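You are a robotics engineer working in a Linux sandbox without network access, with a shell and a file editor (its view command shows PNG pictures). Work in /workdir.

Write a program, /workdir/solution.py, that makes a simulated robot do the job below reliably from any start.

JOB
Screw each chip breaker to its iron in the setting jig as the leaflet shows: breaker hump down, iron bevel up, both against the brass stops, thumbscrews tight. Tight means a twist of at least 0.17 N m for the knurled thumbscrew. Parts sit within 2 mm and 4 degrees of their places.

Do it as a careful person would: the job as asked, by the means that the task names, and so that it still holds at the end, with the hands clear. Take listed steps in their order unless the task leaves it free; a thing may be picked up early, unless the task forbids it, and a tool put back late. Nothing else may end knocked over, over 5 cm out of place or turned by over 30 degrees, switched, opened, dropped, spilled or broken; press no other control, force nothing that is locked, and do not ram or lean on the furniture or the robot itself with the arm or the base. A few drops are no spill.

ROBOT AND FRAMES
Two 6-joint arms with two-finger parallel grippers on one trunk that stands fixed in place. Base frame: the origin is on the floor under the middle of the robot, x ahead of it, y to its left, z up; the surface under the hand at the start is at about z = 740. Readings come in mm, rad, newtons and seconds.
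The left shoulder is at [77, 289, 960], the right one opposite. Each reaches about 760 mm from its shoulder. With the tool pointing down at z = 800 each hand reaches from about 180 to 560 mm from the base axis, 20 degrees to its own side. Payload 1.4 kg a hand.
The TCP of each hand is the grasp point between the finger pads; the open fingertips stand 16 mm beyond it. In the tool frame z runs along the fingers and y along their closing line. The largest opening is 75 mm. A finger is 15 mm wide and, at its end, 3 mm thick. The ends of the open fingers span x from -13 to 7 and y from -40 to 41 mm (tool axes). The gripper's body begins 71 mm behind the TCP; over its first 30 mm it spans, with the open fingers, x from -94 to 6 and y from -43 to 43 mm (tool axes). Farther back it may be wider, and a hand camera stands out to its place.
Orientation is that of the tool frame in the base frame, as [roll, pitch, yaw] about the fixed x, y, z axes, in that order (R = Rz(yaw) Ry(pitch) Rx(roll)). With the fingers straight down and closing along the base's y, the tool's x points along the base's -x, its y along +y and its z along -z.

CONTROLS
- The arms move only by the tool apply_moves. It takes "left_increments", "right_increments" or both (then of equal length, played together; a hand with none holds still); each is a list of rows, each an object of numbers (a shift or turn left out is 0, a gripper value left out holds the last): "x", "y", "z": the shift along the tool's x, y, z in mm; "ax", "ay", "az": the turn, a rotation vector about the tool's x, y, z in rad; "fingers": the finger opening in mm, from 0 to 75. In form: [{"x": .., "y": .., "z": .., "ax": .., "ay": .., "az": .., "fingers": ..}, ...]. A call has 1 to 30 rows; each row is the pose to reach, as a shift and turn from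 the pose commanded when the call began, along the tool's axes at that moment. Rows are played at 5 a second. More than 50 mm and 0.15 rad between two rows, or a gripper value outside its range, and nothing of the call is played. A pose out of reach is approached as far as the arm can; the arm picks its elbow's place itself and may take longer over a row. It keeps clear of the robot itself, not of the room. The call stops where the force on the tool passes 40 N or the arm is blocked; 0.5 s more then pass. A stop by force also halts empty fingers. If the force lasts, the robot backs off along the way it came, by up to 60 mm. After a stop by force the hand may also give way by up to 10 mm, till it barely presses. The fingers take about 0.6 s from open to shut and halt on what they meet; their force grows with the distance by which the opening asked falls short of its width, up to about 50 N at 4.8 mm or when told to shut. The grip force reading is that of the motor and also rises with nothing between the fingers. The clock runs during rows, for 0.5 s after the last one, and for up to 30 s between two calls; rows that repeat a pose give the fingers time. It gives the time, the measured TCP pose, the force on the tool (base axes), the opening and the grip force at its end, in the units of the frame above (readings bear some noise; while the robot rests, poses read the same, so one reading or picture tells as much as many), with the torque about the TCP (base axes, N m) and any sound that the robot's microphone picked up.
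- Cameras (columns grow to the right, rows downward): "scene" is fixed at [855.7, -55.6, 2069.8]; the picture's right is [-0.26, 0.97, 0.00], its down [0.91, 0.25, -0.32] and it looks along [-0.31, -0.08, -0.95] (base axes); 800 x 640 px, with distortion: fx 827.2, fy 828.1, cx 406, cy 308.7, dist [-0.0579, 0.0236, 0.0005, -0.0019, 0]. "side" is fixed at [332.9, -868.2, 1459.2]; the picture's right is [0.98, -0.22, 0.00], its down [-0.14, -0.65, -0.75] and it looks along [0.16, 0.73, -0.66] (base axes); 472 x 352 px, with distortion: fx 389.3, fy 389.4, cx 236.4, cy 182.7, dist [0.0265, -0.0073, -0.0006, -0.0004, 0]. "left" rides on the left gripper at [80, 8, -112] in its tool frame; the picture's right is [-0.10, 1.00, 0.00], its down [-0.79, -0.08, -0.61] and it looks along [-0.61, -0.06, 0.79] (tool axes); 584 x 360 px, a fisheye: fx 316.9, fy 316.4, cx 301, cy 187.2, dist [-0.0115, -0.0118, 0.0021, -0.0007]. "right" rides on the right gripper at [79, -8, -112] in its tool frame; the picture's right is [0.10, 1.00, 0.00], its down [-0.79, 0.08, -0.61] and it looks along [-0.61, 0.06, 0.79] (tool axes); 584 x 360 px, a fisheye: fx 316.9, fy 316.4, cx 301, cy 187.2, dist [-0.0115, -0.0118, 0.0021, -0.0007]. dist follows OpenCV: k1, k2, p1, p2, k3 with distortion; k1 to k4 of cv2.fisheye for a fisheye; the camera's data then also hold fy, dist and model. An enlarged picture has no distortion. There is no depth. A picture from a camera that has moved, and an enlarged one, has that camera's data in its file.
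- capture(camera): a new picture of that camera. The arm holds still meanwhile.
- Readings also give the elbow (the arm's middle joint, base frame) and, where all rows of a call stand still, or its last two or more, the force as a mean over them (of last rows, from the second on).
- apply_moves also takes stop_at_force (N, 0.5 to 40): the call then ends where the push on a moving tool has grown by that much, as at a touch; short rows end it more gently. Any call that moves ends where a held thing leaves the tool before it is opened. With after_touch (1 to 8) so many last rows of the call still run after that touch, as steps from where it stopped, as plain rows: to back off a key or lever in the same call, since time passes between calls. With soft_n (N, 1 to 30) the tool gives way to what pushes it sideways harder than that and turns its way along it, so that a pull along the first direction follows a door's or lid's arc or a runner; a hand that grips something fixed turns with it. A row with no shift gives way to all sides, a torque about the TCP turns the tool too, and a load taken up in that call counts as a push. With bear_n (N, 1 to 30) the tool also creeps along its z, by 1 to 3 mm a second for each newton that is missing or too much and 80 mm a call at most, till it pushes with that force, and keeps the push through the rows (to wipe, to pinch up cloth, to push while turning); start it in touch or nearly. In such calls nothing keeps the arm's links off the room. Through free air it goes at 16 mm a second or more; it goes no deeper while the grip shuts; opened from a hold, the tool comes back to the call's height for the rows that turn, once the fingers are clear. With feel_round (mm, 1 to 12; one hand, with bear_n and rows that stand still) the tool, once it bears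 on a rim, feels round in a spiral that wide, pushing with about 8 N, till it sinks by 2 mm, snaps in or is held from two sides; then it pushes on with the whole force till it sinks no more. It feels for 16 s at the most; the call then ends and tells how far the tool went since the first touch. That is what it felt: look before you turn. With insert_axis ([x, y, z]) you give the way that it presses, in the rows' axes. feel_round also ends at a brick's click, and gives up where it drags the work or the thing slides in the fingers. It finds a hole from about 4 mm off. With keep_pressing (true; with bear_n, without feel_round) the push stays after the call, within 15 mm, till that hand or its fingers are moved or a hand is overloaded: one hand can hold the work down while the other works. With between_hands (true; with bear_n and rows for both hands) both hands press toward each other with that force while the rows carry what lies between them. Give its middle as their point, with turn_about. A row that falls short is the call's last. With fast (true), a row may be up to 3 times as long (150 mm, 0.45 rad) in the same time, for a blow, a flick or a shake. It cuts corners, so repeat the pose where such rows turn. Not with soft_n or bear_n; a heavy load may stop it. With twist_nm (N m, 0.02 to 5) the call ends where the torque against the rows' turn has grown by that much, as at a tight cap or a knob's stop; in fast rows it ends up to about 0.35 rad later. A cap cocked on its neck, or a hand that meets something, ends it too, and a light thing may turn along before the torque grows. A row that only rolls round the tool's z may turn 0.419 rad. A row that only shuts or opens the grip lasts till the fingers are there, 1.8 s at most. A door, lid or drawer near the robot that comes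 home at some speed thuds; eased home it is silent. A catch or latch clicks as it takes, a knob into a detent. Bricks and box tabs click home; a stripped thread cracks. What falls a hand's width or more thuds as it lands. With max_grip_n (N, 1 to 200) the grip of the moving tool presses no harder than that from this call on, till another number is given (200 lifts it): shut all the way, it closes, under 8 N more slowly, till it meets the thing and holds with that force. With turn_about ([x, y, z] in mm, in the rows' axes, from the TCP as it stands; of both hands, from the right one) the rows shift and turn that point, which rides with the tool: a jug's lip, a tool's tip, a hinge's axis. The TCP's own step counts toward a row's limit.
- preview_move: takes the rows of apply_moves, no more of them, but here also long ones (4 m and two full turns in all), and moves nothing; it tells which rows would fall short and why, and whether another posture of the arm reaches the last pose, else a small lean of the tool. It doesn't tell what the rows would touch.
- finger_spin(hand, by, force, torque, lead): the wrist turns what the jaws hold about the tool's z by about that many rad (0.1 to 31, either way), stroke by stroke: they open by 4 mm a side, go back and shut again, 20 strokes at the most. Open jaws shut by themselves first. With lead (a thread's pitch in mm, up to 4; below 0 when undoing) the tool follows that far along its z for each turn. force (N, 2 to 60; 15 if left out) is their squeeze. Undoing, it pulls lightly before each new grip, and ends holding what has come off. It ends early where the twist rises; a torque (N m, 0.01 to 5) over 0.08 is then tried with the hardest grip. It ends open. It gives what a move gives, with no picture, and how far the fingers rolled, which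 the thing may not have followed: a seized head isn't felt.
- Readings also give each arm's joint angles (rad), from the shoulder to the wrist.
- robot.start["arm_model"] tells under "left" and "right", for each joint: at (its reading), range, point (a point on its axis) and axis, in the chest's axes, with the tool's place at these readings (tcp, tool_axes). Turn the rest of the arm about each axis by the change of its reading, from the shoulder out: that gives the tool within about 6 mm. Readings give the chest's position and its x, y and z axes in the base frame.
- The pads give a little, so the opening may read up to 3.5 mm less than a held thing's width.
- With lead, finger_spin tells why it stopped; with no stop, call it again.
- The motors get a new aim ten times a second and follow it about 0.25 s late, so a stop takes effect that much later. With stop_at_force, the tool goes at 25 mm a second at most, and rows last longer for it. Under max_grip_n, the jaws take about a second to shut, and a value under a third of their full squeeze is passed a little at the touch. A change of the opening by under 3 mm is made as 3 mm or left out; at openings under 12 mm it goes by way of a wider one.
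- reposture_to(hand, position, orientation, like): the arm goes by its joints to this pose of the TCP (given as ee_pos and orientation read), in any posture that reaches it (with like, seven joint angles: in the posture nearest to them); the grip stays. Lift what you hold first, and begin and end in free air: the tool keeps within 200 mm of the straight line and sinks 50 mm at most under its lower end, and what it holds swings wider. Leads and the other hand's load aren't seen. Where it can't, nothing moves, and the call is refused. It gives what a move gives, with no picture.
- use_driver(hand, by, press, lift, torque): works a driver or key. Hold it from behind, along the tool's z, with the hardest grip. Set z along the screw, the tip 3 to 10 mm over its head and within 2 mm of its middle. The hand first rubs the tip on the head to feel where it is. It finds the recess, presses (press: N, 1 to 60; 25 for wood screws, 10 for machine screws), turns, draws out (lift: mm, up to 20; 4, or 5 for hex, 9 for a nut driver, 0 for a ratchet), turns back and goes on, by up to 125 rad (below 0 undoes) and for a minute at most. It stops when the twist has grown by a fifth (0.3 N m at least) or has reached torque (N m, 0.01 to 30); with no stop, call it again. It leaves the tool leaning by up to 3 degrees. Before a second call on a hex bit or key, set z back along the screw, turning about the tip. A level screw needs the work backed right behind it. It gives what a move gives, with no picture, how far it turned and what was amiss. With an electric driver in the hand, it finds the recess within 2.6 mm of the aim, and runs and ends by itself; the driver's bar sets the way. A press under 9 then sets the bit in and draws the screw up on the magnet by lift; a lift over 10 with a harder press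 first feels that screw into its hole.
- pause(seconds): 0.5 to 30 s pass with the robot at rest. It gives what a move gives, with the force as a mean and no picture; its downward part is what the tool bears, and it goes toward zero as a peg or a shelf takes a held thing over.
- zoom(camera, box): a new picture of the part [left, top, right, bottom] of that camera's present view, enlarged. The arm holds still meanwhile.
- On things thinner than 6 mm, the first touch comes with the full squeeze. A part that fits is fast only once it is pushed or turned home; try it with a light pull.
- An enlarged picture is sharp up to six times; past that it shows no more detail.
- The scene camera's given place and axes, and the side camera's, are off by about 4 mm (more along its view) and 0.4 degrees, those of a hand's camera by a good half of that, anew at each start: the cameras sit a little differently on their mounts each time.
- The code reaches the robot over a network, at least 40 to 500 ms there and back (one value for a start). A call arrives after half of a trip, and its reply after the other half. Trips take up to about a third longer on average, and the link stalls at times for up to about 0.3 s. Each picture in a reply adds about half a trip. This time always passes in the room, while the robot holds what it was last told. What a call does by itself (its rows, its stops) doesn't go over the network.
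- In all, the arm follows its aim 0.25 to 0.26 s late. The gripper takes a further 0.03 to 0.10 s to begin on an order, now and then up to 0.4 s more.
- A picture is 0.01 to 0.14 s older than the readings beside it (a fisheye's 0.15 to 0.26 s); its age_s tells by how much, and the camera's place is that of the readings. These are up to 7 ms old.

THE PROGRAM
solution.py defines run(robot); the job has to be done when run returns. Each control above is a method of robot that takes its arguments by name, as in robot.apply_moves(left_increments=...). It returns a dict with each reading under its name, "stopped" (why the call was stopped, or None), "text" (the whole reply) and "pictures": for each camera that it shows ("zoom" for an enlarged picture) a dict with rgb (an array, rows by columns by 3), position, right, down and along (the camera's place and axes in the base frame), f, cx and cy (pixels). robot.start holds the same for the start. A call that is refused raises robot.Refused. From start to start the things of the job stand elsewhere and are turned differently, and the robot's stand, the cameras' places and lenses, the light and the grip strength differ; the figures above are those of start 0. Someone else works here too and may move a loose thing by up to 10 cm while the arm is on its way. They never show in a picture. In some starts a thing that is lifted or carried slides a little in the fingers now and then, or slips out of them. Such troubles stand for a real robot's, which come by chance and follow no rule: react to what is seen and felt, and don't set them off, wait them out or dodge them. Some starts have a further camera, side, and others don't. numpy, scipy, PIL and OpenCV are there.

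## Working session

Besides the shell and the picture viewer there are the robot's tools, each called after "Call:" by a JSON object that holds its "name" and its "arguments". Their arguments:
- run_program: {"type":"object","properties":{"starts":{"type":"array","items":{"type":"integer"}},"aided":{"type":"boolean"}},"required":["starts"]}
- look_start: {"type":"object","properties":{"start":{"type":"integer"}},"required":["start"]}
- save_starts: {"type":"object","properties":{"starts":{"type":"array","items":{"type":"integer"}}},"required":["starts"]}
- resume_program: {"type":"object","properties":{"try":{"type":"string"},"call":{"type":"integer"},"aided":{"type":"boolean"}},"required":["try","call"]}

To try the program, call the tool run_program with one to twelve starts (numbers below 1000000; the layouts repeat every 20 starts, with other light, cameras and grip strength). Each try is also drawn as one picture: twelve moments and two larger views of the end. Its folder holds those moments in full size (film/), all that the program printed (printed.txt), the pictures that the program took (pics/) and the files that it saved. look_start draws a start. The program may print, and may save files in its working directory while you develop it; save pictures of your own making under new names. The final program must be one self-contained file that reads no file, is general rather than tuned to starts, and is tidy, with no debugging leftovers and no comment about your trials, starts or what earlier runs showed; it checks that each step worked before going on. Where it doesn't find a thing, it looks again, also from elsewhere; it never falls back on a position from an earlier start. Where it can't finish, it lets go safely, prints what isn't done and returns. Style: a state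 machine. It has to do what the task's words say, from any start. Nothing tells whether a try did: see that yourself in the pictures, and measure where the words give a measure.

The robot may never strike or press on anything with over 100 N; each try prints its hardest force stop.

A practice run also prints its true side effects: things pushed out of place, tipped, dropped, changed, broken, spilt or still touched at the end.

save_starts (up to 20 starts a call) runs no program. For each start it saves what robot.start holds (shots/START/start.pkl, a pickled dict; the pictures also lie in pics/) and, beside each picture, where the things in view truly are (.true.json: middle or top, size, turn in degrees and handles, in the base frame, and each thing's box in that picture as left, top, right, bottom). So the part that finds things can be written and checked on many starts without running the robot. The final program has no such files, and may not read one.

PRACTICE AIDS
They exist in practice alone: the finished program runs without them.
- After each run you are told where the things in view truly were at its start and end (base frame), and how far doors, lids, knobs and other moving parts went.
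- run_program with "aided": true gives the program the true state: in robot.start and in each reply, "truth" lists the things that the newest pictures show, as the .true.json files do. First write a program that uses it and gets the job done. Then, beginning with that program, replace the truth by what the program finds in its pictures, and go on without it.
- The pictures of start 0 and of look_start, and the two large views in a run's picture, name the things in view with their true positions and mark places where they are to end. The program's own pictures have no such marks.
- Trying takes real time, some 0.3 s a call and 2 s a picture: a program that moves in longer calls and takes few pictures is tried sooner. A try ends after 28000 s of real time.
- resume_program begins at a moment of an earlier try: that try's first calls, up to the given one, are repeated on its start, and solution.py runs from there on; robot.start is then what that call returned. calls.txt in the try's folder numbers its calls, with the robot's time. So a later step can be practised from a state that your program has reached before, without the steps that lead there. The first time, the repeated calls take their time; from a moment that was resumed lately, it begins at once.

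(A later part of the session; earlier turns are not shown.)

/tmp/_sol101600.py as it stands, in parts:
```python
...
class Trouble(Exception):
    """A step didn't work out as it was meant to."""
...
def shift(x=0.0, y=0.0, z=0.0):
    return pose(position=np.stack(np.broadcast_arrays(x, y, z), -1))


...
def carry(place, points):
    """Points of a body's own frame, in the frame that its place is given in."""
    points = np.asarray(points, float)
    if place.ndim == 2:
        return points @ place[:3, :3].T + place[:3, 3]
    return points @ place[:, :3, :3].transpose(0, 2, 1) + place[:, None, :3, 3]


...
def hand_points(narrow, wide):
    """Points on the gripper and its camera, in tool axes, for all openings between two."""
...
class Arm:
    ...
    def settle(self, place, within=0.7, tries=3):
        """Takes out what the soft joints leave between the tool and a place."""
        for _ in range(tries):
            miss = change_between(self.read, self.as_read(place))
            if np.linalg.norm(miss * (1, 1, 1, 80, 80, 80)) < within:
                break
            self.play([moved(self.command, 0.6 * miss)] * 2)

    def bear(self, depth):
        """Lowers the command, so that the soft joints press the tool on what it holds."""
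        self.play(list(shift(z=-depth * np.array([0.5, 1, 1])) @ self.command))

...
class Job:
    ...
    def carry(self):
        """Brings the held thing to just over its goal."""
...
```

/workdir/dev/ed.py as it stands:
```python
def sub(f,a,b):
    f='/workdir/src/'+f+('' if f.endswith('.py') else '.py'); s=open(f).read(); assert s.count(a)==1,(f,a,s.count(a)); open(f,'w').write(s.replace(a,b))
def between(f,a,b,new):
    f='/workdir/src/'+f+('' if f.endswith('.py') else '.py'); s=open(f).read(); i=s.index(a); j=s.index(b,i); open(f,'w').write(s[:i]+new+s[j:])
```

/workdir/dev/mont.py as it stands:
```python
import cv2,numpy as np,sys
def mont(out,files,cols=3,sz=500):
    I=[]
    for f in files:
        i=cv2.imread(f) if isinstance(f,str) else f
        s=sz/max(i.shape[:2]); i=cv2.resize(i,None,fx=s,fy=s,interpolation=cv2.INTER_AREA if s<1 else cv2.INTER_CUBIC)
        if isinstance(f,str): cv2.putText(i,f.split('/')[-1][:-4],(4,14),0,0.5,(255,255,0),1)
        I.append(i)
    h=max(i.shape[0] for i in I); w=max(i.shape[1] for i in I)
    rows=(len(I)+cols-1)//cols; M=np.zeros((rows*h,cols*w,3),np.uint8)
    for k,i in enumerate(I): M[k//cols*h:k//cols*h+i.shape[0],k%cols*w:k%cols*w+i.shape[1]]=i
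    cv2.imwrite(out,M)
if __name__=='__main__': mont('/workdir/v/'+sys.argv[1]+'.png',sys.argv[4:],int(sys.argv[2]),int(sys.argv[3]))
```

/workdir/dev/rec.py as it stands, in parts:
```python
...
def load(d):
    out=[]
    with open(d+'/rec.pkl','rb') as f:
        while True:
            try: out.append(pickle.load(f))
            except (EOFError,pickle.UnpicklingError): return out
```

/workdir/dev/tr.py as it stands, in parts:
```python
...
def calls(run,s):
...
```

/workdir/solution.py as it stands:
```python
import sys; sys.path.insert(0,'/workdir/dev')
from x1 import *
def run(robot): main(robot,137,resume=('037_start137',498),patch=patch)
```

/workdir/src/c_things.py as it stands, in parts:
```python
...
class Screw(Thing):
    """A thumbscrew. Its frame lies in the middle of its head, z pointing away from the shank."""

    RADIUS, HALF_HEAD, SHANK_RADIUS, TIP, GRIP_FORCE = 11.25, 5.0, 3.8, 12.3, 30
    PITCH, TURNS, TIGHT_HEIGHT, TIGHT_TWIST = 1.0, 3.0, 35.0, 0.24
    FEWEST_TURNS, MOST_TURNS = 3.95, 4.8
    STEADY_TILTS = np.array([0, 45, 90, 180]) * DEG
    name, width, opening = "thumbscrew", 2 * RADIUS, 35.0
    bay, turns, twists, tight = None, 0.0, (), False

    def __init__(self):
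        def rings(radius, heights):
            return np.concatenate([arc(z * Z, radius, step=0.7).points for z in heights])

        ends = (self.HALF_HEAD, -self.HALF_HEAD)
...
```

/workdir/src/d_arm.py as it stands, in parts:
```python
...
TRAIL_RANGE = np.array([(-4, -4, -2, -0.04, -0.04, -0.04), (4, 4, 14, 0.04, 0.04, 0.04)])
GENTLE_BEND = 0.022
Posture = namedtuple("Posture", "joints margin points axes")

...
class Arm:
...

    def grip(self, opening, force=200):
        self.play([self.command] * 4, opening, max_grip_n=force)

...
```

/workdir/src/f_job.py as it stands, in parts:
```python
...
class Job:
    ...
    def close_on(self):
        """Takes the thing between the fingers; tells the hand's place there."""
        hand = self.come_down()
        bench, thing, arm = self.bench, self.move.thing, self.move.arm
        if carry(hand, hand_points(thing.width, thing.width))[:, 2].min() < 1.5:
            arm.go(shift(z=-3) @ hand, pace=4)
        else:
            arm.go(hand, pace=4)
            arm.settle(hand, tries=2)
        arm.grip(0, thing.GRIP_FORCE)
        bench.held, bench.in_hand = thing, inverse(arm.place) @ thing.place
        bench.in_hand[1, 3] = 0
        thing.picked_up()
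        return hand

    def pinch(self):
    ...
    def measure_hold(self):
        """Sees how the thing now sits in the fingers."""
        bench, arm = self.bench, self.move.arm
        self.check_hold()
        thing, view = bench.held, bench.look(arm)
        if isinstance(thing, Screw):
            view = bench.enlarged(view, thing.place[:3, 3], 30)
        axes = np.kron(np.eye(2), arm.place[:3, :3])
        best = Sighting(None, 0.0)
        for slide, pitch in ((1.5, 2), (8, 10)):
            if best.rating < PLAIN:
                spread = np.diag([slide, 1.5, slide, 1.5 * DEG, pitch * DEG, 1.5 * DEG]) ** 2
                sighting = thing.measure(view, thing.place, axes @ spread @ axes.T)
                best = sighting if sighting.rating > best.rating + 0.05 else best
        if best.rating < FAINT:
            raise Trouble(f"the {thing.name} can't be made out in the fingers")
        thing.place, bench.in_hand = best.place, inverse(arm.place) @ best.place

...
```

```bash
cd /workdir/dev; ls ../runs | tail -30 | tr '\n' ' '; cat > t41.py <<'E'
import sys,glob,re
from lib import *
rows=[]
for d in sorted(glob.glob('/workdir/runs/037*')):
    rec=load(d); calls={n:x for n,k,x in rec if k=='call'}
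    L=open(d+'/log.txt').read().split('\n'); cur=None; out=[]
    for l in L:
        m=re.match(r'\[(\d+) (\d+)\] +(.*)',l)
        if not m: continue
        n=int(m[1]); w=m[3].split()
        if w[0] in('GRASP','PINCH'): cur=w
        elif w[0]=='grip' and cur:
            nm,k,r=calls[n-1]; side='left' if 'left_increments' in k else 'right'
            out.append('%s%.0f%s'%(cur[1][0],r[side+'_force'][2],'!' if r.get('stopped') else '')+('(%s)'%w[1] if cur[1]=='screw' and abs(float(w[1])-21.6)>1 else '')); cur=None
    print(d[-4:],' '.join(out))
E
python3 t41.py
```

```text
035_start106 035_start108 035_start109 035_start110 035_start111 035_start113 035_start114 036_start106 037_start106 037_start114 037_start120 037_start121 037_start123 037_start127 037_start132 037_start135 037_start136 037_start137 037_start138 037_start139 038_start138 039_start138 040_start138 041_start138 042_start137 043_start137 m_start3 m_start4 m_start5 m_start7 t106 w0 n3 m1 m0 w-2 n0 n1 s-2 s2 s1
t114 w1 n0 m0 m2 w-2 n-0 n2 s0 s0 s0
t120 w1 n2 m2 w0 m1 m-1 n23 n1 n4 s-0 s1 s-1
t121 w3 n2 m3 w0 m1 n0 n0 n1 s-0(22.9) s6 s-1 s30(30.2) s16 s0 s1 s-0
t123 w1 n0 m1 m1 w-0 n1 n2 s1 s-0 s3 s2
t127 w5 n1 m1 m2 m1 w0 n1 n-1 s-2 s-3 s1 s0(22.8)
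t132 w1 n2 m0 m-0 w1 n0 n0 s5(22.8) s1 s4 s-0 s-0 s-0 s-0
t135 w1 n0 m-0 m-1 n3 m-0 w0 n-0 n1 s0 s0 s-1
t136 w0 n1 m1 m2 m0 w1 n0 n3 s0 s4 s1
t137 n0 w2 w1 m-0 m1 m-1 m2 w1 m1 n0 n0 s1 s1 s2 s-0
t138 w1 n3 m2 m1 w-0 n-1 n1 s1 s2 s-1
t139 n2 n-1 n0 s1
```

```bash
cd /workdir; sed -n 1,135p src/c_things.py; sed -n 268,290p src/e_bench.py
```

```text
# ---------------------------------------------------------------------- plates and screws

Sighting = namedtuple("Sighting", "place rating")
FAINT, FOUND, PLAIN = 0.45, 0.62, 0.78
LOOSE = spread_of(1.5, 1.5, 1.5, 1.5)


def chosen(edges, keep):
    return Edges(*(each[keep] for each in edges))


def rim(corners, step=2.0):
    """Edge points along a level line of corners that has its thing on the left."""
    parts = []
    for start, end in zip(corners[:-1], corners[1:]):
        points = spaced(np.array(start, float), np.array(end, float), step, 1.0)
        along = np.tile(unit(np.subtract(end, start)), (len(points), 1))
        parts.append(Edges(points, along, np.cross(Z, along)))
    return joined(parts)


def arc(middle, radius, first=0.0, last=2 * np.pi, step=1.5):
    """Edge points on a level circle, rising outward."""
    angles = np.linspace(first, last, int((last - first) * radius / step) + 2)[1:-1]
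    outward = np.stack([np.cos(angles), np.sin(angles), 0 * angles], -1)
    return Edges(middle + radius * outward, np.cross(Z, outward), outward)


def gripping(yaw, lean, depth):
    """The hand with the middle of its fingertips so far past the origin."""
    return pose(hand_axes(yaw, lean)) @ shift(x=-1.0, z=depth - FINGERTIP)


class Thing:
    """A loose part of the job. Its place is None while it isn't known.

    Its holds are places of the hand in its own frame, a row for each way to hold it.
    """

    place, last_place, seated, idle = None, None, False, False

    def lose(self):
        if self.place is not None:
            self.place, self.last_place = None, self.place

    def picked_up(self):
        self.seated = self.idle = False

    def visible(self, view, place, edges):
        points, rising = carry(place, edges.points), edges.rising @ place[:3, :3].T
        points = points + 0.4 * unit(view.place[:3, 3] - points)
        return chosen(edges, view.shows(points, [self]) & view.clear(points - 1.5 * rising, [self]))

    def fit(self, view, start, spread):
        def sights_at(change):
            return [Sight(view, channel, self.visible(view, moved(start, change), edges),
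                          lambda each: inverse(view.place) @ moved(start, each))
                    for channel, edges in self.outlines(view, moved(start, change))]

        return search_edges(sights_at, spread)

    def measure(self, view, start, spread):
        """The thing's place by its edges, where the start is known to within a spread."""
        fit = self.fit(view, start, spread + LOOSE)
        ray = np.r_[start[:3, 3] - view.place[:3, 3], 0, 0, 0] * self.SIZE_DOUBT
        noise = (np.linalg.inv(fit.information / 9 + np.linalg.inv(100 * LOOSE))
                 + np.outer(ray, ray) + spread_of(0.3, 0.3, 0.3, 0.3))
        weights = np.linalg.solve(spread + noise, fit.change)
        change = spread @ weights if fit.change @ weights < 25 else fit.change
        return Sighting(moved(start, change), fit.share * min(1, fit.matched / 30))


class Plate(Thing):
    """A breaker or an iron. Its frame lies in the middle of its top face, x toward its edge."""

    THICKNESS, HOLE_BACK, SIZE_DOUBT, GRIP_FORCE = 3.0, 75.0, 0.005, 200

    def __init__(self, bay, is_iron):
        self.bay, self.is_iron, self.width, self.opening = bay, is_iron, bay.width, bay.width + 14
        self.name = f"{bay.name} {'iron' if is_iron else 'chip breaker'}"
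        self.front, half = (bay.iron_length if is_iron else 118.0) / 2, bay.width / 2
        front, (taper, inset) = self.front, (24, 10) if is_iron else (16, 8)
        side = [(-front, half - inset), (taper - front, half), (front, half)]
        self.body = Body([prism(side + [(x, -y) for x, y in side[::-1]], 2, -self.THICKNESS, 0)])
        self.corners = self.body.prisms[0].corners
        self.seat = shift(bay.setback * is_iron - front - 0.4, bay.y,
                          BAR_TOP + self.THICKNESS * (1 + is_iron))

        flat = side[:2] + [(front - (6 if is_iron else 20), half)]
        rims = [rim([(x, y, 0) for x, y in flat[::-1]] + [(x, -y, 0) for x, y in flat])]
        if is_iron:
            back, mouth, gap = 36.25 - front, front - 34.0, 5.25
            rims += [arc((back, 0, 0), gap, np.pi / 2, 3 * np.pi / 2),
                     arc((mouth, 0, 0), 8.0, -2.3, 2.3),
                     rim([(back, gap, 0), (mouth - 6, gap, 0)]),
                     rim([(mouth - 6, -gap, 0), (back, -gap, 0)])]
        else:
            back, mouth, gap = front - self.HOLE_BACK, front - self.HOLE_BACK, 4.0
            rims.append(arc((back, 0, 0), gap))
        ends = ((front, -self.THICKNESS), (front - 6, 0)) if is_iron else ((front, 0),)
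        self.rims = [joined(rims + [rim([(x, -half, z), (x, half, z)])]) for x, z in ends]

        def face(step):
            points = level_grid((-front, front), (-half, half), 0.0, step).reshape(-1, 3)
            x, y, _ = points.T
            slot = is_iron & (np.hypot(x - x.clip(back, mouth), y) < gap)
            return points[(self.body.room(points) < 0.1) & ~slot]

        self.skin, self.dots = face(0.7), face(2.9)

        along, yaw, lean, depth = grid_of(
            np.arange(-60, 61, 4), (0, np.pi), np.array([-20, -10, 0, 10, 20, 28, 35, 42]) * DEG,
            (8.0, 5.5, 2.7))
        keep = (abs(along) < front - 24) & ((depth > 3) | (abs(lean) < 0.2))
        depth = np.where(depth > 3, depth, depth - 6 * abs(np.sin(lean)))
        self.holds = (shift(along, 0, -depth) @ gripping(yaw, lean, 0))[keep, None]
        self.hold_costs = ((along / 30) ** 2 + np.maximum(abs(along) - 44, 0) / 2 + 2 * (lean - 12 * DEG) ** 2
                           + np.interp(depth, (2.7, 5.5, 8), (7, 0.5, 0)))[keep]

    def outlines(self, view, place):
        eye = carry(inverse(place), view.place[:3, 3])
        bevel_hidden = self.is_iron and eye[2] < (self.front - 6 - eye[0]) / 2
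        return [(view.steel, self.rims[int(bevel_hidden)])]

    def resting(self, place, ground):
        """Where the plate comes to lie when it is let down at a place."""
        level = pose(turn_about(Z, np.arctan2(place[1, 0], place[0, 0])), place[:3, 3] * (1, 1, 0))
        hump = np.maximum(3 - abs(self.dots[:, 0] - self.front + 10) / 3, 0) * (not self.is_iron)
        under = self.dots + np.outer(ground.at(carry(level, self.dots), -2) + hump, Z)
        planes = ConvexHull(np.r_[under, [-100 * Z]]).equations
        planes = planes[planes[:, 2] > 0.3]
        plane = planes[np.argmin(-planes[:, 3] / planes[:, 2])]
        return level @ pose(turn(np.cross(Z, plane[:3])), (self.THICKNESS - plane[3] / plane[2]) * Z)

        ground, options = self.ground(but=screw), [Stroke(np.inf, None, 0, 0, 0)]
        head = np.r_[screw.place[:2, 3], Screw.TIGHT_HEIGHT]
        points = hand_points(screw.width, screw.opening)
        for arm, lean in product(self.arms, np.array([12, 20, 27, 33, 38, 43]) * DEG):
            heading = posture(self.station @ turning(head, 0, lean), arm.foot).joints[0]
            yaws = heading + np.arange(18, -19, -1) * STROKE_STEP
            hands = turning(head + Z, yaws, lean)
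            costs = effort(arm, hands, points, ground)
            rows = arm.rows_needed(arm.as_read(hands), GENTLE_BEND)
            for first, count in product(range(len(yaws)), range(5, 21, 2)):
                if first + count < len(yaws) and rows[first:first + count].sum() < 30:
                    sweep = slice(first, first + count + 1)
                    cost = ((20 + rows[first:first + count].sum()) / count + costs[sweep].max() / 2
                            + abs(yaws[sweep].mean() - heading) / 3)
                    options.append(Stroke(cost + wavering * self.chance.random(), arm, lean,
                                          yaws[sweep].mean(), count * STROKE_STEP))
        return min(options, key=lambda option: option.cost)
```

```bash
cd /workdir; grep -c "too badly" runs/03[4-7]*/log.txt | grep -v ":0"; for f in $(grep -l "too badly" runs/037*/log.txt); do echo $f; grep -B7 -m1 "too badly" $f | cut -c1-170; done
```

```text
runs/037_start121/log.txt:4
runs/037_start137/log.txt:4
runs/037_start121/log.txt
[607 987]   measure screw (-74.0 -87.6 58.9 y-3.3 t24.9@-3) r0.73 d [ 2.9  0.5 -0.7] [-1.4 -1.   0.8] true(-76 -88 56 y42 t26 top71)
[607 987] CARRY
[612 994]   learn r ok 359 0.79 [-0.6  1.1  0.8] [-0.  -0.1  0.3] (-83 79 71 yaw5 lean37 cant1)
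[613 994]   measure screw (-75.5 80.3 61.3 y0.6 t0.6@-168) r0.79 d [ 0.4  0.2 -0.3] [ 0.1 -0.6  0.5] true(-75 80 57 y43 t0 top66)
[619 1000]   learn r ok 290 0.75 [-0.2 -0.1 -0.7] [-0.  -0.1 -0. ] (-83 79 53 yaw4 lean37 cant1)
[620 1000]   measure screw (-76.6 79.3 44.6 y-0.1 t3.5@-168) r0.69 d [-1.1 -0.4  1.3] [ 0.9 -3.5 -0. ] true(-75 79 39 y43 t1 top48)
[620 1000]   measure screw (-87.6 77.9 49.8 y-0.5 t9.8@-174) r0.76 d [-12.1  -1.8   6.4] [ 1.1 -9.8 -0.3] true(-75 79 39 y43 t1 top48)
[620 1000] TROUBLE carry the thumbscrew sits too badly in the fingers
runs/037_start137/log.txt
[534 874]   grip 21.8
[537 878]   learn l ok 404 0.87 [-0.6  0.1 -0.5] [0.1 0.1 0. ] (-300 -113 44 yaw-17 lean30 cant1)
[538 878]   measure screw (-294.6 -114.7 35.2 y-8.9 t0.8@-168) r0.84 d [ 1.1 -0.4  0.3] [-0.3 -0.2  0.5] true(-295 -115 32 y255 t1 top40)
[538 878] CARRY
[543 886]   learn l ok 299 0.91 [-0.4  0.2  1. ] [-0.1 -0.2  0.2] (-81 83 70 yaw-38 lean30 cant0)
[544 886]   measure screw (-76.2 80.0 61.7 y-29.4 t0.8@167) r0.60 d [0.4 0.5 0.2] [-0.1 -0.8  0.6] true(-76 80 58 y234 t1 top67)
[544 886]   measure screw (-84.0 85.8 68.1 y-28.4 t8.2@149) r0.67 d [-7.4  6.3  6.5] [-4.3 -7.   1.5] true(-76 80 58 y234 t1 top67)
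[544 886] TROUBLE carry the thumbscrew sits too badly in the fingers
```

```bash
cd /workdir; for f in $(grep -l "too badly" runs/037*/log.txt); do echo $f; grep -B3 "TROUBLE.*too badly" $f | grep -v "learn" | cut -c1-150; done
```

```text
runs/037_start121/log.txt
[620 1000]   measure screw (-76.6 79.3 44.6 y-0.1 t3.5@-168) r0.69 d [-1.1 -0.4  1.3] [ 0.9 -3.5 -0. ] true(-75 79 39 y43 t1 top48)
[620 1000]   measure screw (-87.6 77.9 49.8 y-0.5 t9.8@-174) r0.76 d [-12.1  -1.8   6.4] [ 1.1 -9.8 -0.3] true(-75 79 39 y43 t1 top48)
[620 1000] TROUBLE carry the thumbscrew sits too badly in the fingers
--
[968 1602]   measure screw (-75.2 -87.1 44.2 y-19.7 t0.3@152) r0.58 d [ 0.4  0.1 -0. ] [-0.1 -0.4  0.1] true(-76 -88 41 y234 t1 top50)
[968 1602]   measure screw (-90.5 -91.4 51.5 y-17.1 t8.2@-169) r0.75 d [-15.   -4.2   7.3] [ 1.4 -8.2  3. ] true(-76 -88 41 y234 t1 top50)
[968 1602] TROUBLE carry the thumbscrew sits too badly in the fingers
runs/037_start137/log.txt
[544 886]   measure screw (-76.2 80.0 61.7 y-29.4 t0.8@167) r0.60 d [0.4 0.5 0.2] [-0.1 -0.8  0.6] true(-76 80 58 y234 t1 top67)
[544 886]   measure screw (-84.0 85.8 68.1 y-28.4 t8.2@149) r0.67 d [-7.4  6.3  6.5] [-4.3 -7.   1.5] true(-76 80 58 y234 t1 top67)
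[544 886] TROUBLE carry the thumbscrew sits too badly in the fingers
--
[783 1333]   measure screw (-76.6 0.1 44.1 y79.7 t4.2@-175) r0.63 d [-0.8 -0.2  1.2] [ 0.5 -4.2 -0.4] true(-75 0 39 y186 t1 top48)
[783 1333]   measure screw (-90.6 -1.8 50.2 y81.7 t10.6@-172) r0.75 d [-14.7  -2.1   7.2] [  1.4 -10.6   1.4] true(-75 0 39 y186 t1 top48)
[783 1333] TROUBLE carry the thumbscrew sits too badly in the fingers
```

```bash
cd /workdir; cp -r src old/src_ctx7; cd dev; cat > e1.py <<'E'
from ed import *
sub('f_job','''        if carry(hand, hand_points(thing.width, thing.width))[:, 2].min() < 1.5:
            arm.go(shift(z=-3) @ hand, pace=4)
        else:
            arm.go(hand, pace=4)
            arm.settle(hand, tries=2)
''','''        arm.go(hand, pace=4)
        if carry(hand, hand_points(thing.width, thing.width))[:, 2].min() < 1.5:
            arm.touch_down()
        elif arm.force[2] > 2 * TOUCH:
            raise Trouble(f"a finger has come down on something beside the {thing.name}")
        else:
            arm.settle(hand, tries=2)
''')
sub('d_arm','''    def grip(self, opening''','''    def touch_down(self):
        """Lowers the command in a few small steps, until the tool is felt to bear on what lies below."""
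        for _ in range(3):
            if self.force[2] < TOUCH:
                self.bear(1.2)

    def grip(self, opening''')
sub('d_arm','GENTLE_BEND = 0.022\n','GENTLE_BEND, TOUCH = 0.022, 6.0\n')
sub('f_job','if best.rating < PLAIN:','if best.rating < thing.SURE_IN_HAND:')
sub('c_things','''    THICKNESS, HOLE_BACK, SIZE_DOUBT, GRIP_FORCE = 3.0, 75.0, 0.005, 200
''','''    THICKNESS, HOLE_BACK, SIZE_DOUBT, GRIP_FORCE, SURE_IN_HAND = 3.0, 75.0, 0.005, 200, PLAIN
''')
sub('c_things','''    FEWEST_TURNS, MOST_TURNS = 3.95, 4.8
''','''    FEWEST_TURNS, MOST_TURNS, SURE_IN_HAND = 3.95, 4.8, 0.53
''')
E
python3 e1.py; python3 mock.py 4 0.01 | tail -3; ./sm m_start4; cat stub.py; cat t33.py
```

```text
troubles 1 moves 16 seated 6 tight 3 t 1367
m_start4 30:wBr 59:DnBl 73:nBr 102:DmBl 117:mBr 147:mIr 173:mIr 199:DwIr 209:wIr 235:DnIr 246:nIr 273:nIr <283 the held thing left the tool> [283 carry the right arm didn't get there: the held thing left the tool] 285:search 292:nIr 320:Sr 346:T 473:Sr 499:T 649:Sr 675:T END troubles 1 moves 16 tight 3 real 35 cpu 35 t=1367 learnfail 0
import sys; sys.path.insert(0,'/workdir/dev')
from harness import main
def run(robot): main(robot)
import re,glob,sys,numpy as np
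for d in sorted(glob.glob('/workdir/runs/'+sys.argv[1]+'*')):
    rows=[];cur=None
    for l in open(d+'/log.txt'):
        m=re.search(r'stroke ([\d.]+) .*lean(-?\d+).* T \[(.*?)\] F \[(.*?)\] true\((\S+) (\S+) (\S+) y(\S+)',l)
        if not m: continue
        t=float(m[1]); T=np.array(m[3].split(),float); y=float(m[8])
        if t==0: cur=[]; rows.append(cur)
        cur.append((t,T[2],y,int(m[2])))
    for c in rows:
        tz=np.array([x[1] for x in c]); ys=np.array([x[2] for x in c]); dy=(-np.diff(ys)+20)%360-20
        k=[i for i,x in enumerate(c) if x[0]>2.45]
        cum=np.r_[0,np.cumsum(dy)]
        print(d[-3:],'l%d'%c[0][3],'base %.2f sd %.2f max %.2f'%(np.median(tz[:8]),tz[:8].std(),tz[:8].max()),'|',' '.join('%.2f(%d)'%(tz[i],dy[i-1]) for i in k),'| sum %.2f'%((cum[-1]+113)/360))
```

```bash
cd /workdir; dev/build dev; cat solution.py
```

```text
import sys; sys.path.insert(0,'/workdir/dev')
from harness import main
def run(robot): main(robot)
```

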